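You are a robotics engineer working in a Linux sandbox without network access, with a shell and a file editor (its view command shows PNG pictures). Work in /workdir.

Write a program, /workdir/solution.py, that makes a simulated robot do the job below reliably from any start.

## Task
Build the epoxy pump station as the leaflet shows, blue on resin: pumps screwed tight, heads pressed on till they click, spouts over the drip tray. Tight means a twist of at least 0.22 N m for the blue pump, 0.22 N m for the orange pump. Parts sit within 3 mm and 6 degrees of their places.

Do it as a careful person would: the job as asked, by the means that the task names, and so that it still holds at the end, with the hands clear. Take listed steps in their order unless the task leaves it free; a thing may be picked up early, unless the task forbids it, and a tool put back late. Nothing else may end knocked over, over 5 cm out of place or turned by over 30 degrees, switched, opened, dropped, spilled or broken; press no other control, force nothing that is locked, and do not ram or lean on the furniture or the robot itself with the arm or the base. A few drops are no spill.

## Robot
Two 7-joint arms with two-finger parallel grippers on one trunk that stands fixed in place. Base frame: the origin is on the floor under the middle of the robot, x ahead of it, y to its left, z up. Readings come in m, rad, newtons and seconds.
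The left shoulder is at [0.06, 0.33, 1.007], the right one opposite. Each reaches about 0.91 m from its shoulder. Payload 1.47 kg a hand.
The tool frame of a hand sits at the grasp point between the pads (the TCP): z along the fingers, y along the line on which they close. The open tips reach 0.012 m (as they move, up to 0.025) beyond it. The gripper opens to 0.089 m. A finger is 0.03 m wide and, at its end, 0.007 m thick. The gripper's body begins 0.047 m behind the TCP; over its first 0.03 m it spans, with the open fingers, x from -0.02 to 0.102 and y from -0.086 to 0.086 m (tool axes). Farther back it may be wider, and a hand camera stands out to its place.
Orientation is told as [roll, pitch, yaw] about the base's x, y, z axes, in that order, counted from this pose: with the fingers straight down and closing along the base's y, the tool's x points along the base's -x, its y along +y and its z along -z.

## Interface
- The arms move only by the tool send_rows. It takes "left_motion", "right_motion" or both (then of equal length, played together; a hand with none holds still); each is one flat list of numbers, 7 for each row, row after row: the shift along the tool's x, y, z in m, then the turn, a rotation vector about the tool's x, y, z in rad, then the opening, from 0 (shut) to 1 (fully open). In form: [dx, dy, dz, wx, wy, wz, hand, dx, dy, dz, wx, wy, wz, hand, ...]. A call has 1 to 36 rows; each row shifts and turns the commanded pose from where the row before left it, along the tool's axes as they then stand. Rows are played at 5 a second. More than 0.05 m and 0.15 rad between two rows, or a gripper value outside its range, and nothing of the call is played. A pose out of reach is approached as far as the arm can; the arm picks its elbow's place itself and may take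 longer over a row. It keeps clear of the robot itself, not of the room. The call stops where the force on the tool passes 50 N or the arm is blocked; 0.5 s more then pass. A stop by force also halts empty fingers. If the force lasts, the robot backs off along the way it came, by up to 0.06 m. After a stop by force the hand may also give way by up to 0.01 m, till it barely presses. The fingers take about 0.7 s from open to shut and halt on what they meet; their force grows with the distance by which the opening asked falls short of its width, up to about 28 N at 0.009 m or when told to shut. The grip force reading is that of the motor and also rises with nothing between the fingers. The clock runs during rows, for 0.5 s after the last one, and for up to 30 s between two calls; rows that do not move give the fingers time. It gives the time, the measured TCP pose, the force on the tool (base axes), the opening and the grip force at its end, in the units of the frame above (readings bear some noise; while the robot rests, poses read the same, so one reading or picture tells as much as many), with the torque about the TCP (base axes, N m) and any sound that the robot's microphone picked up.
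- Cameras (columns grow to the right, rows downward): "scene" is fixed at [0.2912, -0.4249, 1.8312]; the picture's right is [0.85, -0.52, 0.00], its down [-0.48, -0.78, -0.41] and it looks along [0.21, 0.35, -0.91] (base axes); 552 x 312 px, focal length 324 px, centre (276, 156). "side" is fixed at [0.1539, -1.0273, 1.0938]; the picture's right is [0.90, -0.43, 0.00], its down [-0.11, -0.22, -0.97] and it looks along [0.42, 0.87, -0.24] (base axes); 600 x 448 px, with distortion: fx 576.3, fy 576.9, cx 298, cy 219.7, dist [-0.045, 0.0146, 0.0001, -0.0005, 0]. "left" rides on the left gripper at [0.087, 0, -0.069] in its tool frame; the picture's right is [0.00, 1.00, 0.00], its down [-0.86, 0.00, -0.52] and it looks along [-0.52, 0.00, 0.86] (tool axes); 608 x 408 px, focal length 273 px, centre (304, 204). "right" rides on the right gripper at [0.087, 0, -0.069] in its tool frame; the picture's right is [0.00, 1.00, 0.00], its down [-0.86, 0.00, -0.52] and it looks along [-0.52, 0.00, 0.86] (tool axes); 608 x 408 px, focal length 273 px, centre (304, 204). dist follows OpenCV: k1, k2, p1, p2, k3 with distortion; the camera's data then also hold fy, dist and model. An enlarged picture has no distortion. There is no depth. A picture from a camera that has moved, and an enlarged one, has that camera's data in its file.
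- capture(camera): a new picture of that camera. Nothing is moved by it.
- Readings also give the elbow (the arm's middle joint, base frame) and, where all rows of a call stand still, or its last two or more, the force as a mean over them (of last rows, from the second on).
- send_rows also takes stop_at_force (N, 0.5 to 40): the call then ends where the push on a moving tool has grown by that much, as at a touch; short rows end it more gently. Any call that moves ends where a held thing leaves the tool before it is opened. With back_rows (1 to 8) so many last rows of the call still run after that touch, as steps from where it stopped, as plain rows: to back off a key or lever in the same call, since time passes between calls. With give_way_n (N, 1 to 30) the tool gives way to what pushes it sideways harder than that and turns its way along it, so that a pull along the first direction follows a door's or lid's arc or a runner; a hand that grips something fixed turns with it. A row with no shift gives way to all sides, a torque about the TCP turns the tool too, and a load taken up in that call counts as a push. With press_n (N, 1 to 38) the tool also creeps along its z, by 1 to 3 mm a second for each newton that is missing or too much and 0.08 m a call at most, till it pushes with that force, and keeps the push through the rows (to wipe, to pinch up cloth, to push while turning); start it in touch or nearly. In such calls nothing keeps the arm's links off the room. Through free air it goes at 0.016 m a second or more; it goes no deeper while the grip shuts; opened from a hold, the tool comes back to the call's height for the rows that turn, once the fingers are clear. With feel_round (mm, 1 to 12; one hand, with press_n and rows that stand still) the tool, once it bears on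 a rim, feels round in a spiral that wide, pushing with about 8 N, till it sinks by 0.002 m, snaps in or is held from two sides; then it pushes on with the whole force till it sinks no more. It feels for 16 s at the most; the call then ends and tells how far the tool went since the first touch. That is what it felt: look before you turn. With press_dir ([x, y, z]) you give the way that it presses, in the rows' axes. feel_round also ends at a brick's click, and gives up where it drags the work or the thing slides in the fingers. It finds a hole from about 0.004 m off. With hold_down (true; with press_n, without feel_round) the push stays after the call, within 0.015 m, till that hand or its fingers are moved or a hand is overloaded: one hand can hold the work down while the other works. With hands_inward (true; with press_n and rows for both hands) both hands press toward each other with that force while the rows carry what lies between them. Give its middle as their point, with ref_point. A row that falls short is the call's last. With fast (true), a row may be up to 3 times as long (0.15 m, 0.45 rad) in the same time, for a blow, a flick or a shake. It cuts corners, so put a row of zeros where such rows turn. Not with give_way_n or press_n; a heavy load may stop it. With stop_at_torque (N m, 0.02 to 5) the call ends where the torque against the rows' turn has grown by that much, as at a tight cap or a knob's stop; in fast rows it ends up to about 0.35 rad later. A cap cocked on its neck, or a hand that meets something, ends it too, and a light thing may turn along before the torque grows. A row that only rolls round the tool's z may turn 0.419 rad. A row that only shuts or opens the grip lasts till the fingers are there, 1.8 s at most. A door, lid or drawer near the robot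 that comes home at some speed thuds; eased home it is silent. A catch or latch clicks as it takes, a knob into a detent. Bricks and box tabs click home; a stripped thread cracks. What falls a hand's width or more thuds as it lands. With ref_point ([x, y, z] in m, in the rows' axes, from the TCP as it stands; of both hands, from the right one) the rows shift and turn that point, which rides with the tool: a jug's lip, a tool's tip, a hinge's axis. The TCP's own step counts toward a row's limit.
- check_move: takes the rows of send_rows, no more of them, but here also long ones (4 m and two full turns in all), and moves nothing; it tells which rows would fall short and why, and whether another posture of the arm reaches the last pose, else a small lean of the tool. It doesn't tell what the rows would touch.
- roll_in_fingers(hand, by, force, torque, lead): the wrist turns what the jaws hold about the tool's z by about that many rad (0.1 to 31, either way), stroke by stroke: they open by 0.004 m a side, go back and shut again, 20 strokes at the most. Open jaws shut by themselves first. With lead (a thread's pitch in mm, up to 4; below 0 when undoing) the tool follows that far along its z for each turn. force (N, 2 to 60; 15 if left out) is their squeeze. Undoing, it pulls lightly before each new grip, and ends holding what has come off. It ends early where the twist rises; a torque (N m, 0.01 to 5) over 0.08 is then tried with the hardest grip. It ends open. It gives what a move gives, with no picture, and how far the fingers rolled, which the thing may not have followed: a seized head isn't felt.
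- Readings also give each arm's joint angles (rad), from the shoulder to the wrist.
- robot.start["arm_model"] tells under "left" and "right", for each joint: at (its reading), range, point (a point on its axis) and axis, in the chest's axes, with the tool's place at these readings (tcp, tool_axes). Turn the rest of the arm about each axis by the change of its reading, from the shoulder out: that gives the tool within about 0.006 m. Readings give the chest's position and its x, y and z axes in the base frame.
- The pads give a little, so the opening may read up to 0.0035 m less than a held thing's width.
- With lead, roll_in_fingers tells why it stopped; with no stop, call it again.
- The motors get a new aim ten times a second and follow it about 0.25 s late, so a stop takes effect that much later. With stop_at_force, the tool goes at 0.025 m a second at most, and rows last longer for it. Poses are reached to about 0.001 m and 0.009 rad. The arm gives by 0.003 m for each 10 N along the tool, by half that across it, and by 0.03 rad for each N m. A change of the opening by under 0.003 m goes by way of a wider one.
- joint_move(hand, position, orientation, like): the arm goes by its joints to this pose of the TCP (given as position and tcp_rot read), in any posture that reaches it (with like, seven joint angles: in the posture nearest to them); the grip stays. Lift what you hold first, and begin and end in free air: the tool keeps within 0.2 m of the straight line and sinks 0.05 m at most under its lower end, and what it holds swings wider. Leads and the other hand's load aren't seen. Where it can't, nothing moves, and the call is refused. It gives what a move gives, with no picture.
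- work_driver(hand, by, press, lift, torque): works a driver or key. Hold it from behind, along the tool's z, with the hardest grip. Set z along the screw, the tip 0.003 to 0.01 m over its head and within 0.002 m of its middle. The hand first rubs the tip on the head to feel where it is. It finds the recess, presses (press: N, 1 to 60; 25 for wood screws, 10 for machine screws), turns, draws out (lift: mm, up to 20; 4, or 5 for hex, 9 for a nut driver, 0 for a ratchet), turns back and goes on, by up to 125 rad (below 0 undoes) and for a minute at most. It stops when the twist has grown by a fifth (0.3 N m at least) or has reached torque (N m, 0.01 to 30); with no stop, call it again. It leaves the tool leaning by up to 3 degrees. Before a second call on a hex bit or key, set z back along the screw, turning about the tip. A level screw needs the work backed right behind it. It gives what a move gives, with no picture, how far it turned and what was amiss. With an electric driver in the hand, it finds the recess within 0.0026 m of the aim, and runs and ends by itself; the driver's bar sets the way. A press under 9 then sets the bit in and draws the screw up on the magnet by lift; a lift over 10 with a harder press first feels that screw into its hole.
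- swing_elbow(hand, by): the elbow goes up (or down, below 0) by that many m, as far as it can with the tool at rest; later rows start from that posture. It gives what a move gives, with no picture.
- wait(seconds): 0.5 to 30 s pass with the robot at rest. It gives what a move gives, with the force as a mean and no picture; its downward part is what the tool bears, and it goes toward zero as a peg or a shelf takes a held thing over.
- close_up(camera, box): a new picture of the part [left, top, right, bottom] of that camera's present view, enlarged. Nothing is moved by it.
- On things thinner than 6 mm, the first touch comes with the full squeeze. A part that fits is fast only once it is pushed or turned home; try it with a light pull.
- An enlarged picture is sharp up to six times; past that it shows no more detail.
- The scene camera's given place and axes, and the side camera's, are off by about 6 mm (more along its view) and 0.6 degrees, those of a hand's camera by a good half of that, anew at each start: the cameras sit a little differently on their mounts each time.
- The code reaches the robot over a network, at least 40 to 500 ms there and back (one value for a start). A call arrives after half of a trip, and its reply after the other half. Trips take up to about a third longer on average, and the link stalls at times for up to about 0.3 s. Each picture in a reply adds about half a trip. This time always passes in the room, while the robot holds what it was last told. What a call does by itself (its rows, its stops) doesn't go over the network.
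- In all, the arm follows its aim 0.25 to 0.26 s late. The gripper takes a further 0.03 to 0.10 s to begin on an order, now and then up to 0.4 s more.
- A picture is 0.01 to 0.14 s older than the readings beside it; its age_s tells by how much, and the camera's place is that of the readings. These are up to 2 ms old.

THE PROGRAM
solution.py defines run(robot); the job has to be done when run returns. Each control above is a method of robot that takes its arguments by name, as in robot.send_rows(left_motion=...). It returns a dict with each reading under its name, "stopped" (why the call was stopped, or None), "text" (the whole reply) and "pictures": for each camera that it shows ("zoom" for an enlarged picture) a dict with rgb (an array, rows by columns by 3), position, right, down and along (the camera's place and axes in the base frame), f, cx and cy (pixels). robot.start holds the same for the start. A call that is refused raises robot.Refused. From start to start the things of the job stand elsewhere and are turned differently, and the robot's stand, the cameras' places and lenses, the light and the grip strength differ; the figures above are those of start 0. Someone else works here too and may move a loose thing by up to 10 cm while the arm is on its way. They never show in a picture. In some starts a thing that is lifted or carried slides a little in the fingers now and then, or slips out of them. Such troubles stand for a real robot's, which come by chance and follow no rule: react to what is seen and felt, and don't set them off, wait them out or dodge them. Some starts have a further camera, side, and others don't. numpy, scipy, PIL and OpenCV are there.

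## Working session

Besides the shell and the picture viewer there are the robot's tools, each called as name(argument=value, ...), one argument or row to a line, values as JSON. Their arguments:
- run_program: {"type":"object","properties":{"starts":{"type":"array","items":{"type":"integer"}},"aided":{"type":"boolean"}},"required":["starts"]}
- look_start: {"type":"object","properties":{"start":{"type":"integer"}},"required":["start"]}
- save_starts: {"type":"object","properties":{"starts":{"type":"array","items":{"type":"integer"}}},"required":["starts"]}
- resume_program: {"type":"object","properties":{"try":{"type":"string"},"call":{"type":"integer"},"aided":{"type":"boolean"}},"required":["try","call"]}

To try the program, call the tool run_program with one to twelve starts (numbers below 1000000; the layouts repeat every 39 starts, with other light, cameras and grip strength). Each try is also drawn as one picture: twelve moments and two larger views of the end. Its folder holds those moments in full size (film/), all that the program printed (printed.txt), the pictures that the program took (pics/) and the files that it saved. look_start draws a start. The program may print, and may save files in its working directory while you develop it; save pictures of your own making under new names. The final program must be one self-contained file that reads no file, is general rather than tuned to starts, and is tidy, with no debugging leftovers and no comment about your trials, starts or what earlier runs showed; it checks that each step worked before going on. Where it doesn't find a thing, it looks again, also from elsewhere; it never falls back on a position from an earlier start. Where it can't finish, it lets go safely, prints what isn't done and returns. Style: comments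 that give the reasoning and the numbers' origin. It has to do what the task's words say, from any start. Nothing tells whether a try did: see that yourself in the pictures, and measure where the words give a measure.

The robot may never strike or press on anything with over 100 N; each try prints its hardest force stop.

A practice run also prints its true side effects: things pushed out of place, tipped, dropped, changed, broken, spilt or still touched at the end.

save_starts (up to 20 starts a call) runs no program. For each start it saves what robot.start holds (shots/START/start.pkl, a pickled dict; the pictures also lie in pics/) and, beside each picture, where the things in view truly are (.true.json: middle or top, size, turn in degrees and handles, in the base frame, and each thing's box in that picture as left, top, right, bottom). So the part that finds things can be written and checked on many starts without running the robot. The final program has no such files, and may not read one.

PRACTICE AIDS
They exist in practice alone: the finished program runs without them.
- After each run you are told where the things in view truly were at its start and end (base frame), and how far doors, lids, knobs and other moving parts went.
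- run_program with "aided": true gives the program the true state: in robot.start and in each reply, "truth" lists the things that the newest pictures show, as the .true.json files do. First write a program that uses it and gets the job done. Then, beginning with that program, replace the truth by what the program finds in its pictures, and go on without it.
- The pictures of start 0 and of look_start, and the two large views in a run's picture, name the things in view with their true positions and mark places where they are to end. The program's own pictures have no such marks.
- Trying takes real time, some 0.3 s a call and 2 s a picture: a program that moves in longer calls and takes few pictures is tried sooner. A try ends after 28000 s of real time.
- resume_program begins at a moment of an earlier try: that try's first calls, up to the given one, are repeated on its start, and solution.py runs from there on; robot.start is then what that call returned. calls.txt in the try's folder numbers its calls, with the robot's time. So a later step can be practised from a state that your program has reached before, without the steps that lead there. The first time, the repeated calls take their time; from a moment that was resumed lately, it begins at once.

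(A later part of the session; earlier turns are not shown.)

```bash
cd /workdir && sed -n 1,520p solution.py
```

```text
"""Builds the epoxy pump station in the leaflet's order: drip tray, bottles, dip tubes, pumps, heads.

The hand cameras first look over the whole bench.  Every thing is found by laying a model of its shape on the
edges in the pictures, and the same fit measures it again before it is gripped, in the fingers, over its seat
and after it is let go.  Grasps and ways are chosen on a map of heights.  Parts go in by touch, the pumps are
turned until the wrist reads the twist, and the heads are pressed past their catch.  When a step goes wrong,
the program looks again and starts that step anew from what it sees.
"""

import functools
import itertools
from dataclasses import dataclass, replace

import cv2
import numpy as np
from scipy import ndimage
from scipy.spatial import ConvexHull, cKDTree
from scipy.spatial.transform import Rotation

# ---------------------------------------------------------------------------
# Poses.  Lengths are in m and angles in rad; a pose is a 4 x 4 matrix.
# ---------------------------------------------------------------------------

BENCH = 0.740  # height of the bench top
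UP = np.array([0.0, 0.0, 1.0])
FINGERS_DOWN = np.diag([-1.0, 1.0, -1.0])  # the tool's axes at roll = pitch = yaw = 0


class Trouble(Exception):
    """A step went otherwise than planned."""


class Missing(Trouble):
    """A part is not where it was taken to be."""

    def __init__(self, part, what):
        super().__init__(f"the {part} {what}")
        self.part = part


def wrap(angle):
    return (angle + np.pi) % (2 * np.pi) - np.pi


def unit(vectors):
    return vectors / np.maximum(np.linalg.norm(vectors, axis=-1, keepdims=True), 1e-12)


def frame(position=(0, 0, 0), turn=(0, 0, 0)):
    """The pose at a position, turned by a rotation vector."""
    pose = np.eye(4)
    pose[:3, :3] = cv2.Rodrigues(np.array(turn, float))[0]
    pose[:3, 3] = position
    return pose


def shifted(pose, by):
    moved = pose.copy()
    moved[..., :3, 3] += by
    return moved


def apply(pose, points):
    return np.asarray(points) @ np.swapaxes(pose[..., :3, :3], -1, -2) + pose[..., None, :3, 3]


def turn_of(pose):
    return Rotation.from_matrix(pose[:3, :3]).as_rotvec()


def yaw_of(pose):
    return np.arctan2(pose[1, 0], pose[0, 0])


def tilt_of(pose):
    return np.arccos(np.clip(pose[2, 2], -1, 1))


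def camera_frame(picture):
    pose = frame(picture["position"])
    pose[:3, :3] = np.c_[picture["right"], picture["down"], picture["along"]]
    return pose


def tool_pose(position, heading, lean=0.0, roll=0.0):
    """Heading is the way the camera's side of the hand faces; a lean above 0 points the fingers that way."""
    pose = frame(position)
    pose[:3, :3] = Rotation.from_euler("xyz", [roll, lean, heading - np.pi]).as_matrix() @ FINGERS_DOWN
    return pose


def tool_angles(pose):
    roll, lean, yaw = Rotation.from_matrix(pose[:3, :3] @ FINGERS_DOWN).as_euler("xyz")
    return np.array([yaw + np.pi, lean, roll])


# ---------------------------------------------------------------------------
# Shapes.  Every thing is a list of convex, one-coloured pieces, with the origin under the
# middle of its foot.  The sizes were measured in enlarged pictures.
# ---------------------------------------------------------------------------

class Piece:
    def __init__(self, corners, colour):
        self.corners, self.colour = np.array(corners, float), colour
        self.planes = np.unique(ConvexHull(self.corners).equations.round(7), axis=0)

    def entry(self, origins, directions):
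        """How far each ray runs until it enters the piece; infinite where it misses."""
        rate = directions @ self.planes[:, :3].T
        distance = -(origins @ self.planes[:, :3].T + self.planes[:, 3]) / np.where(rate == 0, 1e-12, rate)
        enter = np.where(rate < 0, distance, 0).max(-1)
        return np.where(enter < np.where(rate < 0, np.inf, distance).min(-1), enter, np.inf)


def box(xs, ys, zs, colour, pose=np.eye(4)):
    return Piece(apply(pose, list(itertools.product(xs, ys, zs))), colour)


def lathe(profile, colour, pose=np.eye(4), core=(0, 0)):
    """A (radius, height) profile turned about z; with a core, about the corners of that rectangle."""
    angles = (np.arange(24) + 0.5) * np.pi / 12
    ring = np.c_[np.cos(angles), np.sin(angles)]
    corners = [np.c_[radius * ring + np.sign(ring) * core, np.full(24, height)] for radius, height in profile]
    return Piece(apply(pose, np.vstack(corners)), colour)


def rod(radius, bottom, top, colour, pose=np.eye(4), core=(0, 0)):
    return lathe([(radius, bottom), (radius, top)], colour, pose, core)


def quarter_turns(pose=np.eye(4)):
    return [pose @ frame(turn=UP * k * np.pi / 2) for k in range(4)]


def cast(origins, directions, solids):
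    """The distance to and the first piece met by each ray; solids are (pose, pieces) pairs."""
    nearest = np.full(len(directions), np.inf)
    met = np.full(len(directions), None, object)
    for pose, pieces in solids:
        local = (origins - pose[:3, 3]) @ pose[:3, :3], directions @ pose[:3, :3]
        for piece in pieces:
            distance = piece.entry(*local)
            met[distance < nearest] = piece
            nearest = np.minimum(nearest, distance)
    return nearest, met


PLATE_TOP = 0.009
POCKETS = {"blue": (-0.05, 0.035), "orange": (0.05, 0.035)}  # on the stand, whose -y side takes the drip tray
TRAY_SEAT = (0.0, -0.04)
BOTTLE_TOP, HEAD_TOP = 0.1225, 0.0233
SPOUT = frame((0, 0, 0.0173), (np.pi / 2, 0, 0))  # along the head's -y


def stand_shape():
    pieces = [box((-0.105, 0.105), (-0.08, 0.08), (0, PLATE_TOP), "dark")]
    wall = [(0.0268, PLATE_TOP), (0.0314, PLATE_TOP), (0.0314, 0.042),
            (0.0304, 0.043), (0.0274, 0.043), (0.0268, 0.039)]
    for colour, middle in POCKETS.items():
        for side in quarter_turns(frame((*middle, 0))):
            pieces.append(Piece(apply(side, [(x, s * x, z) for x, z in wall for s in (-1, 1)]), colour))
    return pieces


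def tray_shape():
    """Bare steel mirrors anything, but the rim always shows as a thin bright line."""
    return [rod(0.005, 0, 0.0149, None, core=(0.075, 0.02)), rod(0.004, 0.0149, 0.0154, "line", core=(0.0748, 0.0196))]


def bottle_shape(colour):
    body = lathe([(0.0027, 0), (0.0047, 0.002), (0.0047, 0.1014), (0.0017, 0.1054)], "white", core=(0.0213, 0.0213))
    bands = [box((0.02, 0.0262), (-0.0211, 0.0211), (0.0771, 0.0918), colour, side) for side in quarter_turns()]
    return [body, rod(0.0135, 0.105, BOTTLE_TOP, "rim"), rod(0.0095, BOTTLE_TOP, BOTTLE_TOP + 1e-4, "dark"), *bands]


def tube_shape():
    return [rod(0.004, 0, 0.1, "white"), lathe([(0.004, 0.099), (0.0088, 0.104), (0.0088, 0.11)], "white"),
            rod(0.013, 0.1102, 0.1133, "dark"), rod(0.006, 0.1133, 0.1264, "white")]


def pump_shape(colour):
    return [rod(0.0185, 0, 0.0205, colour), rod(0.0107, 0.0205, 0.05, colour), rod(0.0036, 0.05, 0.061, "white")]


def head_shape(colour):
    body = lathe([(0.0131, 0), (0.0139, 0.0211), (0.0132, 0.0226), (0.0117, HEAD_TOP)], colour)
    nozzle = lathe([(0.0023, -0.0023), (0.0033, 0), (0.0033, 0.0096), (0.0017, 0.011)], colour,
                   SPOUT @ frame(UP * 0.058, (1.0, 0, 0)))
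    return [body, rod(0.0033, 0.01, 0.058, colour, SPOUT), nozzle]


def big_tray_shape():
    """The two grey trays on which the parts are laid out."""
    rims = [box((-0.095, 0.095), (s * 0.141, s * 0.145), (0, 0.013), "dark") for s in (-1, 1)]
    rims += [box((s * 0.091, s * 0.095), (-0.145, 0.145), (0, 0.013), "dark") for s in (-1, 1)]
    return [box((-0.095, 0.095), (-0.145, 0.145), (0, 0.004), "dark"), *rims]


LEAFLET_SLANT = 0.577  # how far it leans back for each m of height


def leaflet_shape():
    """A wedge, with the origin in the middle of its front edge."""
    side = [(0, 0), (0.265 * LEAFLET_SLANT, 0.265), (0.2, 0)]
    return [Piece([(x, y, z) for x, z in side for y in (-0.22, 0.22)], None)]


FULL_GAP = 0.089


def tip_reach(gap):
    """How far the tips reach beyond the TCP: the fingers swing on links 0.055 m long."""
    return np.sqrt(0.055**2 - (0.0355 - (FULL_GAP - gap) / 2) ** 2) - 0.030


@functools.lru_cache
def hand_shape(gap):
    """The gripper, its camera and the wrist, in the tool's frame."""
    pad, tip = gap / 2, tip_reach(gap)
    knuckle = np.interp(gap, (0, 0.03, 0.06, FULL_GAP), (0.054, 0.066, 0.078, 0.087))
    finger = [(pad, tip), (pad + 0.007, tip), (pad + 0.014, tip - 0.011),
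              (pad + 0.014, tip - 0.042), (pad, tip - 0.042)]
    link = [(pad, tip - 0.042), (pad + 0.018, tip - 0.040), (knuckle, tip - 0.072), (knuckle, tip - 0.09),
            (0.03, -0.11), (0.005, -0.075), (pad, tip - 0.062)]
    pieces = [Piece([(x, s * y, z) for y, z in outline for x in (-0.015, 0.015)], "dark")
              for outline in (finger, link) for s in (-1, 1)]
    body = [(x * sx, 0.05 * sy, z) for x, z in ((0.022, -0.062), (0.037, -0.11), (0.037, -0.15))
            for sx in (-1, 1) for sy in (-1, 1)]
    return pieces + [Piece(body, "dark"), rod(0.045, -0.29, -0.15, None),
                     box((-0.058, 0), (-0.018, 0.018), (-0.12, -0.08), None),
                     box((0.078, 0.11), (-0.018, 0.018), (-0.10, -0.066), None),
                     box((0.03, 0.10), (-0.018, 0.018), (-0.13, -0.095), None)]


@dataclass(eq=False)
class Part:
    kind: str
    colour: str
    pieces: list
    pose: np.ndarray = None  # where it was last known to be

    def __str__(self):
        return f"{self.colour} {self.kind}".strip()

    @property
    def corners(self):
        return np.vstack([piece.corners for piece in self.pieces])

    @property
    def placed(self):
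        return apply(self.pose, self.corners)

    @property
    def middle(self):
        return (self.placed.min(0) + self.placed.max(0)) / 2

    @property
    def fallen(self):
        """By how many quarter turns it is off upright."""
        return round(tilt_of(self.pose) / (np.pi / 2))


# ---------------------------------------------------------------------------
# The arms
# ---------------------------------------------------------------------------

# Link lengths from robot.start["arm_model"]: shoulder to elbow, elbow to wrist, and the wrist's
# place behind the TCP and off the tool's axis.
UPPER_ARM, FOREARM, WRIST_BACK, WRIST_OFFSET = 0.2977, 0.3512, 0.247, 0.076


class Arm:
    def __init__(self, robot, side):
        self.robot, self.side = robot, side
        self.sign = 1 if side == "left" else -1
        self.shoulder = np.array([0.06, 0.33 * self.sign, 1.007])
        self.reply = robot.start
        self.opening = min(self.gap, FULL_GAP)
        self.mount = np.zeros(6)  # how far the camera truly sits from its given place
        self.lens = robot.start["pictures"][side]
        self.camera = np.linalg.inv(self.pose) @ camera_frame(self.lens)  # its given place in the tool's frame
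        self.white = None  # the bench's colour in this camera
        self.held, self.hold, self.held_gap = None, None, 0  # the part in the fingers, and its pose in the tool's frame
        self.snaps = 0  # how many the microphone has picked up

    def reading(self, name):
        return np.array(self.reply[f"{self.side}_{name}"])

    @property
    def pose(self):
        roll, lean, yaw = self.reading("tcp_rot")
        return tool_pose(self.reading("position"), yaw + np.pi, lean, roll)

    @property
    def gap(self):
        return float(self.reading("finger_gap"))

    def bearing(self, point):
        return np.arctan2(point[1] - self.shoulder[1], point[0] - self.shoulder[0])

    def slack(self, poses):
        """How far (m) tool poses lie inside what the arm reaches with its elbow up; below 0 is outside."""
        axis = poses[..., :3, 2]
        flange = poses[..., :3, 3] - WRIST_BACK * axis - self.shoulder
        forearm = flange
        for _ in range(3):  # the wrist lies off the tool's axis on the side from which the forearm comes
            outward = unit(forearm - np.sum(forearm * axis, -1, keepdims=True) * axis)
            wrist = flange - WRIST_OFFSET * outward
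            span = np.linalg.norm(wrist, axis=-1, keepdims=True)
            along = unit(wrist)
            cosine = np.clip((UPPER_ARM**2 + span**2 - FOREARM**2) / (2 * UPPER_ARM * span), -1, 1)
            elbow = UPPER_ARM * (cosine * along + np.sqrt(1 - cosine**2) * unit(UP - along[..., 2:] * along))
            forearm = unit(wrist - elbow)
        roll = np.arccos(np.clip(np.sum(outward * poses[..., :3, 0], -1), -1, 1))
        bend = np.arccos(np.clip(np.sum(forearm * axis, -1), -1, 1))
        return np.min([
            UPPER_ARM + FOREARM - 0.008 - span[..., 0],  # never quite stretched
            span[..., 0] - 0.2,  # nor the elbow folded up
            np.hypot(wrist[..., 0], wrist[..., 1]) - 0.10,  # nor the wrist right over the shoulder
            np.hypot(flange[..., 0], flange[..., 1] + 2 * self.shoulder[1]) - 0.27,  # or near the other one
            0.2 * (2.8 - roll),  # the last joint ends at 3.05
            0.2 * (bend - 0.3),  # a straight wrist is singular
            0.2 * (2.3 - bend),  # a folded one brings the hand to the forearm
            0.2 * (np.sum(outward * unit(flange * [1, 1, 0]), -1) + 0.1),  # nor the wrist flipped over
        ], axis=0)

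    def line(self, start, goal, step, turn=0.11):
        """Poses from start (left out) to goal; the heading never passes the last joint's end stop."""
        ends = []
        for pose in (start, goal):
            angles = tool_angles(pose)
            bearing = self.bearing(pose[:3, 3] - WRIST_BACK * pose[:3, 2])
            angles[0] = bearing + wrap(angles[0] - bearing)
            ends.append(np.r_[pose[:3, 3], angles])
        change = ends[1] - ends[0]
        count = int(max(np.linalg.norm(change[:3]) / step, np.abs(change[3:]).sum() / turn)) + 1
        return [tool_pose(at[:3], *at[3:]) for at in np.linspace(*ends, count + 1)[1:]]

    def note(self, reply):
        self.reply = reply
        self.snaps += "heard: snap" in reply["text"]
        if self.held:
            self.held.pose = self.pose @ self.hold
            if self.gap < self.held_gap - 0.006:
                part, self.held = self.held, None
                raise Missing(part, "left the fingers")

    def play(self, poses, still=0, **options):
        """Go through the poses, a row each, then stand for some rows.  Returns why it stopped, or None."""
        rows, last = [], self.pose
        for pose in poses:
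            step = np.linalg.inv(last) @ pose
            rows.append([*step[:3, 3], *turn_of(step)])
            last = pose
        rows += [[0.0] * 6] * still
        for first in range(0, len(rows), 36):
            numbers = [float(n) for row in rows[first:first + 36] for n in (*row, self.opening / FULL_GAP)]
            self.note(self.robot.send_rows(**{f"{self.side}_motion": numbers}, **options))
            if self.reply["stopped"]:
                break
        return self.reply["stopped"]

    def move(self, goal, step=0.02):
        """A straight move through free air."""
        stopped = self.play(self.line(self.pose, goal, step), still=1)
        if stopped:
            raise Trouble(f"the {self.side} arm was stopped: {stopped}")

    def misses(self, goal, distance, angle):
        error = np.linalg.inv(self.pose) @ goal
        return np.linalg.norm(error[:3, 3]) > distance or np.linalg.norm(turn_of(error)) > angle

    def settle(self, goal):
        """Every move ends some 0.5 mm off by chance; only a larger error is worth another."""
        for _ in range(3):
            if self.misses(goal, 0.0012, 0.012):
                self.move(goal, 0.01)
        if self.misses(goal, 0.005, 0.06):
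            raise Trouble(f"the {self.side} arm does not reach its pose")

    def feel_down(self, goal, force=4.0, gently=0.008):
        """Go down to the goal until something bears that force, the last stretch at 10 mm/s.  True at a touch."""
        depth = max(self.pose[2, 3] - goal[2, 3], 0.001)
        heights = np.r_[np.arange(0, min(gently, depth), 0.002), np.arange(gently, depth, 0.005)][::-1]
        return bool(self.play([shifted(goal, UP * height) for height in heights], stop_at_force=force))

    def push_down(self, poses, force, still=0, **options):
        """Play the poses while the tool creeps down as needed to press with that force."""
        return self.play(poses, still, press_n=force, press_dir=(-self.pose[2, :3]).tolist(), **options)

    def set_fingers(self, gap):
        self.opening = gap
        self.play([], still=1)

    def camera_pose(self, camera, heading, lean):
        """The tool pose that puts the camera at a point."""
        pose = tool_pose(camera, heading, lean)
        return shifted(pose, -pose[:3, :3] @ self.camera[:3, 3])

    def pixels(self, poses, points):
        """Where points lie in the picture with the tool at these poses."""
        local = apply(np.linalg.inv(poses @ self.camera), points)
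        return (self.lens["cx"], self.lens["cy"]) + self.lens["f"] * local[..., :2] / np.maximum(local[..., 2:], 0.01)

    def look(self, points=None):
        """A new view from the hand's camera; with points, enlarged to just hold them."""
        if points is not None:
            size, pixels = np.array(self.lens["rgb"].shape[1::-1]), self.pixels(self.pose, points)
            half = size / 2 * np.clip(((np.ptp(pixels, axis=0) + 50) / size).max(), 1 / 4, 1)
            middle = np.clip((pixels.min(0) + pixels.max(0)) / 2, half, size - half)
            if half[0] < 0.45 * size[0]:
                area = [int(n) for n in np.r_[middle - half, middle + half]]
                return View(self.robot.close_up(camera=self.side, box=area)["pictures"]["zoom"], self)
        return View(self.robot.capture(camera=self.side)["pictures"][self.side], self)

    def rest_pose(self):
        """High at the arm's own side, out of the other's way."""
        return tool_pose([0.33, 0.56 * self.sign, 1.12], 0.7 * self.sign)


# ---------------------------------------------------------------------------
# Seeing: pictures of the hand cameras, and fitting a shape's outline to their edges
# ---------------------------------------------------------------------------

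def ramp(values, zero, one):
    return np.clip((values - zero) / (one - zero), 0, 1)


def bench_colour(rgb):
    """The bench is the largest bright thing in any picture from above, so it serves as white."""
    pixels = rgb[::4, ::4].reshape(-1, 3).astype(np.float32)
    low, high = np.percentile(pixels.sum(1), [75, 95])
    return np.median(pixels[(pixels.sum(1) >= low) & (pixels.sum(1) <= high)], axis=0)


class View:
    def __init__(self, picture, arm):
        self.arm = arm
        self.given = camera_frame(picture)
        self.focal, self.centre = picture["f"], np.array([picture["cx"], picture["cy"]]) - 0.5
        self.rgb = picture["rgb"]
        if arm.white is None:
            arm.white = bench_colour(self.rgb)
        balanced = self.rgb / arm.white
        self.light = balanced.mean(-1)
        self.warmth = balanced[..., 0] - balanced[..., 2]
        self.hand = arm.pose, hand_shape(arm.gap)[:4]  # only the fingers reach into the picture

    def camera(self, mount=None):
        mount = self.arm.mount if mount is None else mount
        return self.given @ frame(mount[:3], mount[3:])

    def project(self, points, mount=None):
        local = apply(np.linalg.inv(self.camera(mount)), points)
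        return self.centre + self.focal * local[..., :2] / np.maximum(local[..., 2:], 1e-3)

    def first_met(self, pixels, solids):
        camera = self.camera()
        rays = np.c_[(pixels - self.centre) / self.focal, np.ones(len(pixels))] @ camera[:3, :3].T
        return cast(camera[:3, 3], rays, solids + [self.hand])[1]

    def inside(self, pixels, margin=2):
        return np.all((pixels > margin) & (pixels < np.array(self.light.shape[::-1]) - 1 - margin), axis=-1)

    def clear_of_fingers(self):
        clear = np.ones(self.light.shape, np.float32)
        for piece in self.hand[1]:
            pixels = self.project(apply(self.hand[0], piece.corners)).clip(-4000, 4000)
            cv2.fillConvexPoly(clear, cv2.convexHull(pixels.astype(np.int32)), 0)
        return cv2.erode(clear, np.ones((9, 9)), borderValue=0)

    def shade(self):
        return np.log(self.light + 0.15)

    def tint(self):
        """Polished brass is now light, now dark as the camera moves, but it keeps its tint."""
        return cv2.GaussianBlur(self.warmth / (self.light + 0.15), (0, 0), 0.7)

    def homography(self, height):
        """From a point (x, y) of the level plane at this height to its pixel."""
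        lens = np.array([[self.focal, 0, self.centre[0]], [0, self.focal, self.centre[1]], [0, 0, 1]])
        return lens @ np.linalg.inv(self.camera())[:3] @ [[1, 0, 0], [0, 1, 0], [0, 0, height], [0, 0, 1]]

    def colours(self):
        """How blue and how orange each pixel is, from 0 to 1.  Brass and red lie close to orange in hue."""
        red, green, blue = cv2.split(cv2.GaussianBlur(self.rgb / self.arm.white, (0, 0), 0.6))
        warm = (red - blue) / (red + green + blue + 0.1)
        hue = (green - (red + blue) / 2) / np.maximum(np.abs(red - blue), 1e-3)
        return {"blue": ramp(-warm, 0.07, 0.2) * ramp(hue, -0.45, -0.3) * ramp(hue, 0.2, 0.1),
                "orange": ramp(warm, 0.07, 0.2) * ramp(hue, -0.36, -0.26) * ramp(hue, 0.03, -0.02)}

    def outline(self, part, pose, others):
        """Points on the part where an edge should show, the outward normals in the picture, and their colours."""
        points, normals, owners = [], [], []
        for piece in (piece for piece in part.pieces if piece.colour):
            placed = apply(pose, piece.corners)
            pixels = self.project(placed)
            ring = cv2.convexHull(pixels.astype(np.float32), returnPoints=False).ravel()
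            sides = np.roll(pixels[ring], -1, 0) - pixels[ring]
            ends = np.r_[0, np.cumsum(np.linalg.norm(sides, axis=1))]
            at = np.linspace(0, ends[-1], int(np.clip(ends[-1] / 5, 8, 120)), endpoint=False) + 1e-3
            side = np.clip(np.searchsorted(ends, at) - 1, 0, len(ring) - 1)
            share = ((at - ends[side]) / np.diff(ends)[side])[:, None]
            points.append((1 - share) * piece.corners[ring[side]] + share * piece.corners[np.roll(ring, -1)[side]])
            normals.append(unit(sides[side] @ [[0, -1], [1, 0]]))
            owners += [piece] * len(at)
        points, normals, owners = np.vstack(points), np.vstack(normals), np.array(owners)
        pixels = self.project(apply(pose, points))
        solids = [(pose, part.pieces)] + [(other.pose, other.pieces) for other in others]
        keep = self.inside(pixels) & (self.first_met(pixels - 0.4 * normals, solids) == owners)
        colours = np.array([piece.colour for piece in owners])
        for away in (0.6, 2.5):  # no edge shows against the same colour, and none is trusted beside a finger
            beyond = self.first_met(pixels + away * normals, solids)
            keep &= [not piece or (piece.colour != colour and piece not in self.hand[1])
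                     for piece, colour in zip(beyond, colours)]
        return points[keep], normals[keep], colours[keep]

    def edges(self, pixels, normals, colours, reach, scale):
        """Along each normal, the offset (px) of the best edge within reach, and its clearness from 0 to 1."""
        reach = max(2.0, reach * scale)
```

```bash
cd /workdir && sed -n 520,800p solution.py
```

```text
        reach = max(2.0, reach * scale)
        step_blur, line_blur = 2 * max(1.0, 0.0003 * scale), 2 * max(1.0, 0.0007 * scale)  # in half pixels
        steps = np.arange(-np.ceil(reach + 2 * line_blur), np.ceil(reach + 2 * line_blur) + 0.1, 0.5)
        along = (normals @ [[0, 1], [-1, 0]])[:, None]
        light, warmth = 0, 0
        for aside in (-1.5, 0, 1.5):
            grid = (pixels[:, None] + steps[:, None] * normals[:, None] + aside * along).astype(np.float32)
            light += cv2.remap(self.light, grid, None, cv2.INTER_LINEAR, borderMode=cv2.BORDER_REPLICATE) / 3
            warmth += cv2.remap(self.warmth, grid, None, cv2.INTER_LINEAR, borderMode=cv2.BORDER_REPLICATE) / 3
        rise, warming, bulge = (ndimage.gaussian_filter1d(profile, blur, axis=1, order=order) * blur**order
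                                for profile, blur, order in
                                ((light, step_blur, 1), (warmth, step_blur, 1), (light, line_blur, 2)))
        colours = colours[:, None]
        response = np.select([colours == "blue", colours == "orange", colours == "dark", colours == "line"],
                             [warming, -warming, rise, -bulge], np.abs(rise))
        peak = (response >= np.roll(response, 1, 1)) & (response >= np.roll(response, -1, 1)) & (abs(steps) <= reach)
        merit = np.where(peak, response * (1 - 0.7 * (steps / reach) ** 2), -1)  # of two edges, rather the nearer
        best = merit.argmax(1).clip(1, len(steps) - 2)
        before, top, after = (response[np.arange(len(best)), best + k] for k in (-1, 0, 1))
        offset = steps[best] + 0.25 * (after - before) / np.maximum(2 * top - before - after, 1e-6)
        return offset, ramp(top, 0.005, 0.02) * peak.any(1)


def loose(*spreads, axes=np.eye(4)):
    """Freedom to shift along and turn about the given axes, by about so much each."""
    return (np.kron(np.eye(2), axes[:3, :3]) * spreads)[:, np.array(spreads) > 0]


def fit(part, views, others, freedom, reach=0.004, guess=None, arm=None):
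    """Lay the part's outline on the edges of the views.  Returns the pose and the share of outline confirmed.

    freedom holds as columns the twists (shift, turn; base axes) by which the part may be off, each about as
    large as it is likely to be.  With an arm, the seat of that arm's camera is fitted too.
    """
    guess = part.pose if guess is None else guess
    count = freedom.shape[1]
    mount_spread = np.repeat([0.004, 0.008], 3)  # the maker's tolerance
    state = np.r_[np.zeros(count), arm.mount / mount_spread if arm else []]

    def pose_at(state):
        twist = freedom @ state[:count]
        return shifted(frame(turn=twist[3:]) @ shifted(guess, -guess[:3, 3]), guess[:3, 3] + twist[:3])

    def misses(state):
        pose, mount = pose_at(state), state[count:] * mount_spread if arm else None
        return np.concatenate([np.sum((view.project(apply(pose, points), mount) - targets) * normals, 1) / unit_px
                               for view, points, normals, targets, unit_px in matches])

    for scope in (reach, reach * 0.6, 0.0015, 0.001):
        matches, clearness = [], []
        pose = pose_at(state)
        for view in views:
            points, normals, colours = view.outline(part, pose, others)
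            if len(points):
                placed = apply(pose, points)
                scale = view.focal / np.linalg.norm(placed.mean(0) - view.given[:3, 3])  # px per m
                pixels = view.project(placed)
                offsets, clear = view.edges(pixels, normals, colours, scope, scale)
                matches.append((view, points, normals, pixels + offsets[:, None] * normals,
                                max(0.5, max(0.0003, scope / 5) * scale)))
                clearness.append(clear)
        if not matches:
            return guess, 0.0
        clearness = np.concatenate(clearness)
        for _ in range(4):  # Gauss-Newton; neighbouring points err alike, hence the small weights
            miss = misses(state)
            slopes = np.array([(misses(state + 1e-3 * step) - miss) / 1e-3 for step in np.eye(len(state))])
            weights = 0.2 * clearness / (1 + (miss / 1.5) ** 2) ** 2
            curvature = slopes * weights @ slopes.T + np.eye(len(state))
            state = state - np.linalg.solve(curvature, slopes @ (weights * miss) + state)
        if arm:
            arm.mount = state[count:] * mount_spread
    return pose_at(state), float(np.sum(clearness * (np.abs(misses(state)) < 2)) / (len(clearness) + 10))


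def best_fit(fits):
    return max(fits, key=lambda entry: entry[1])


def measure(part, views, others, freedom, reach=0.004, guess=None):
    """Like fit, but it also finds a head that has swivelled, which only its thin spout shows."""
    pose, shown = fit(part, views, others, freedom, reach, guess)
    if part.kind == "head" and 0.3 < shown < 0.8:
        body, spout = replace(part, pieces=part.pieces[:1], pose=pose), replace(part, pieces=part.pieces[1:])
        swivel = loose(0, 0, 0, 0, 0, 0.03, axes=pose)
        for angles in (np.arange(-0.4, 0.45, 0.1), np.arange(0.5, 5.85, 0.1)):  # 0.1 rad is a spout's width at its end
            turned, clear = best_fit(fit(spout, views, [*others, body], swivel, 0.003, pose @ frame(turn=UP * angle))
                                     for angle in angles)
            if clear > 0.42:
                return fit(part, views, others, freedom, 0.003, turned)
    return pose, shown


# ---------------------------------------------------------------------------
# Searching: the views are laid over each other on level planes, where only what truly lies
# at that height adds up, and compared with each shape's look from above.
# ---------------------------------------------------------------------------

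CELL = 0.002
LEVEL = 0.006  # spacing of the planes: half of it shifts a slanting view by under one cell
WORK_AREA = np.array([[0.16, -0.74], [0.98, 0.70]])
BLUE, ORANGE, DARK, EDGE_COS, EDGE_SIN = range(5)


def resampled(image, homography, shape):
    """The image's channels on a new grid, whose places the homography takes to the image's pixels."""
    return cv2.split(cv2.warpPerspective(image, homography, shape[::-1], flags=cv2.INTER_LINEAR | cv2.WARP_INVERSE_MAP))


class Overhead:
    def __init__(self, views, area=WORK_AREA):
        self.views, self.corner = views, area[0]
        self.shape = tuple(np.ceil((area[1] - area[0]) / CELL).astype(int))
        self.layers, self.sources = {}, []
        for view in views:
            colours = view.colours()
            light = view.light / np.percentile(view.light, 85)
            self.sources.append(cv2.merge([colours["blue"], colours["orange"], light.astype(np.float32),
                                           view.clear_of_fingers()]))

    def layer(self, level):
        """Blueness, orangeness, darkness and edge direction (as the double angle) over one plane."""
        if level not in self.layers:
            height = BENCH + level * LEVEL
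            total, weights = np.zeros((5, *self.shape), np.float32), np.full(self.shape, 0.1, np.float32)
            x, y = (self.corner[k] + CELL * np.arange(self.shape[k], dtype=np.float32) for k in (0, 1))
            cells = np.array([[0, CELL, self.corner[0]], [CELL, 0, self.corner[1]], [0, 0, 1]])
            for view, source in zip(self.views, self.sources):
                blue, orange, light, seen = resampled(source, view.homography(height) @ cells, self.shape)
                eye = view.given[:3, 3] - UP * height
                slant = ((x[:, None] - eye[0]) ** 2 + (y - eye[1]) ** 2) / eye[2] ** 2
                weight = (seen / (1 + slant) ** 4).astype(np.float32)  # slanting views see less and err more
                along_x, along_y = (cv2.Sobel(np.log(light + 0.15), -1, 1 - k, k) / 8 for k in (1, 0))
                strength = along_x**2 + along_y**2 + 0.03**2
                total += weight * np.array([blue, orange, 1.5 * (1 - np.minimum(light, 1)),
                                            (along_x**2 - along_y**2) / strength, 2 * along_x * along_y / strength])
                weights += weight
            self.layers[level] = total / weights
        return self.layers[level]

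    def matches(self, part, rest, yaws, count):
        """The best places for the part resting in one way, as (score, pose), the best first."""
        places, levels, channels, weights = pattern(part, rest)
        half = int(np.linalg.norm(places, axis=1).max() / CELL) + 2
        best, best_yaw = np.full(self.shape, -1, np.float32), np.zeros(self.shape)
        for yaw in yaws:
            turned = weights * np.exp(2j * yaw * (channels == EDGE_COS))
            cells = np.round(places @ frame(turn=UP * yaw)[:2, :2].T / CELL).astype(int) + half
            score = 0
            for level, channel in set(zip(levels, channels)):
                chosen = (levels == level) & (channels == channel)
                if np.abs(weights[chosen]).sum() < 0.02:
                    continue
                kernel = np.zeros((2 * half + 1, 2 * half + 1), np.complex64)
                np.add.at(kernel, tuple(cells[chosen].T), turned[chosen])
                score += cv2.filter2D(self.layer(level)[channel], -1, kernel.real, borderType=cv2.BORDER_CONSTANT)
                if channel == EDGE_COS:
                    score += cv2.filter2D(self.layer(level)[EDGE_SIN], -1, kernel.imag, borderType=cv2.BORDER_CONSTANT)
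            best_yaw[score > best] = yaw
            best = np.maximum(best, score)
        peaks = np.argwhere(best == ndimage.maximum_filter(best, 15))
        peaks = peaks[np.argsort(-best[tuple(peaks.T)])[:count]]
        return [(float(best[i, j]), frame((*(self.corner + CELL * np.array([i, j])), 0), UP * best_yaw[i, j]) @ rest)
                for i, j in peaks]


def from_above(pose, pieces, lower, shape, cell):
    """Heights of the top surface (minus infinity beside it) and the pieces there, over a grid."""
    grid = lower + cell * np.indices(shape).reshape(2, -1).T
    distance, met = cast(np.c_[grid, np.full(len(grid), 2.0)], np.tile(-UP, (len(grid), 1)), [(pose, pieces)])
    return (2.0 - distance).reshape(shape), met.reshape(shape)


def pattern(part, rest):
    """The part's look from above, as weights on places, levels and channels; a perfect match scores about 1."""
    corners = apply(rest, part.corners)[:, :2]
    lower, cell = corners.min(0) - 0.0063, CELL / 2
    heights, met = from_above(rest, part.pieces, lower, ((corners.max(0) + 0.007 - lower) / cell).astype(int), cell)
    heights = np.maximum(heights, BENCH)
    colours = np.array([[piece.colour if piece else None for piece in row] for row in met])
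    terms = []
    for colour, channel, sign in (("blue", BLUE, 1), ("orange", ORANGE, 1), ("dark", DARK, 1), ("white", DARK, -1)):
        inside = colours == colour
        # A large white face is no lighter than the bench, and a sliver isn't resolved.
        if ndimage.binary_erosion(inside).any() and not (colour == "white" and inside.sum() > 300):
            distance, nearest = ndimage.distance_transform_edt(~inside, return_indices=True)
            around = (distance > 1) & (distance < 5)
            terms.append((inside | around, np.maximum(heights, heights[tuple(nearest)]), channel,
                          sign * (inside / inside.sum() - around / around.sum())))
    relief = heights - 0.01 * (colours == "dark") * (heights > BENCH + 0.1)  # the mouth is a hole
    brink = relief - ndimage.minimum_filter(relief, 3) > 0.004
    slope_x, slope_y = (ndimage.gaussian_filter(relief, 1.5, order) for order in ((1, 0), (0, 1)))
    terms.append((brink, heights, EDGE_COS, np.exp(2j * np.arctan2(slope_y, slope_x)) / brink.sum()))
    return (np.vstack([lower + cell * np.argwhere(mask) for mask, *_ in terms]),
            np.concatenate([np.round((tops[mask] - BENCH) / LEVEL).astype(int) for mask, tops, *_ in terms]),
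            np.concatenate([np.full(mask.sum(), channel) for mask, _, channel, _ in terms]),
            np.concatenate([weights[mask] for mask, *_, weights in terms]) / len(terms))


def steepness(image):
    return np.hypot(cv2.Sobel(image, -1, 1, 0), cv2.Sobel(image, -1, 0, 1)) / 8


def stereo_points(middle, neighbours, aspect):
    """Points in space on the edges and print that three views from nearby places all show in one aspect."""
    def mean(image):
        return cv2.blur(image, (5, 5))

    def texture(view):  # at half size, which is fine enough for keeping clear of things
        image = cv2.pyrDown(aspect(view))
        return image - cv2.GaussianBlur(image, (0, 0), 1.5)

    own, half = texture(middle), np.diag([0.5, 0.5, 1])
    sources = [cv2.merge([texture(view), view.clear_of_fingers()[::2, ::2]]) for view in neighbours]
    own_power = mean(own**2)
    camera = middle.camera()
    eye = camera[2, 3]
    heights = eye - 1 / np.linspace(1 / (eye - BENCH + 0.02), 1 / (eye - BENCH - 0.29), 200)  # a third of a pixel apart
    likeness = np.zeros((len(heights), *own.shape), np.float32)
    for alike, height in zip(likeness, heights):
        back = np.linalg.inv(half @ middle.homography(height))
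        for view, source in zip(neighbours, sources):
            other, seen = resampled(source, half @ view.homography(height) @ back, own.shape)
            alike += seen * mean(own * other) / (own_power + mean(other**2) + 2e-5)  # 0.5 where the two are equal
    best, top = likeness.argmax(0), likeness.max(0)
    for level, alike in enumerate(likeness):
        alike[np.abs(best - level) <= 5] = 0
    sure = (top > 0.72) & (top > likeness.max(0) + 0.08)
    sure &= (steepness(aspect(middle))[::2, ::2] > 0.03) & (middle.clear_of_fingers()[::2, ::2] > 0)
    rows, columns = np.nonzero(sure)
    rays = np.c_[(2 * np.c_[columns, rows] - middle.centre) / middle.focal, np.ones(len(rows))] @ camera[:3, :3].T
    return camera[:3, 3] + rays * ((heights[best[sure]] - eye) / rays[:, 2])[:, None]


def relief_points(stations):
    """What stands on the bench, as points.  Each station is three views."""
    points = np.vstack([stereo_points(middle, (first, last), aspect)
                        for first, middle, last in stations for aspect in (View.shade, View.tint)])
    points = points[points[:, 2] > BENCH + 0.008]
    # A false match hangs in the air, where other views see plain bench through it, and mostly lies alone.
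    seen, confirmed = 0, 0
    for view in itertools.chain(*stations):
        pixels = view.project(points)
        place = tuple(np.where(view.inside(pixels)[:, None], pixels, 0).round().astype(int).T[::-1])
        visible = view.clear_of_fingers()[place]
        seen += visible
        busy = np.maximum(steepness(view.shade()), steepness(view.tint()) / 2)
        confirmed += visible * (cv2.dilate(busy, np.ones((3, 3)))[place] > 0.015)
    points = points[confirmed >= 0.85 * seen]
    return points[cKDTree(points).query_ball_point(points, 0.012, return_length=True) >= 8]


def leaflet_pose(points):
    """The leaflet's sloping face is too high and too far to be seen whole, so it is laid through what is seen."""
    points = points[(points[:, 2] > BENCH + 0.025) & (np.abs(points[:, 1]) < 0.5)]
    best = []
    for yaw in np.radians(np.arange(-30, 30, 0.5)):
        local = points @ frame(turn=UP * yaw)[:3, :3]
        feet = local[:, 0] - LEAFLET_SLANT * (local[:, 2] - BENCH)
        counts, edges = np.histogram(feet, np.arange(0.3, 1.2, 0.002))
        foot = edges[np.argmax(np.convolve(counts, np.ones(3), "same"))] + 0.001
        across = local[np.abs(feet - foot) < 0.003, 1]
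        best.append((len(across), yaw, foot, across))
    count, yaw, foot, across = max(best, key=lambda entry: entry[0])
    if count < 200:
        return None
    starts = np.sort(across)
    first = np.argmax(np.searchsorted(starts, starts + 0.42) - np.arange(count))
    middle = np.percentile(across[(across >= starts[first]) & (across <= starts[first] + 0.42)], [1, 99]).mean()
    return frame(turn=UP * yaw) @ frame((foot, middle, BENCH))


# ---------------------------------------------------------------------------
# Planning: all things stand on the bench and the hand comes from above, so a map of heights
# tells whether a pose is clear, and every pose straight above a clear one is clear too.
# ---------------------------------------------------------------------------

MAP_CORNER, MAP_SHAPE = np.array([0.0, -0.9]), (580, 900)


def skin(pieces, spacing):
```

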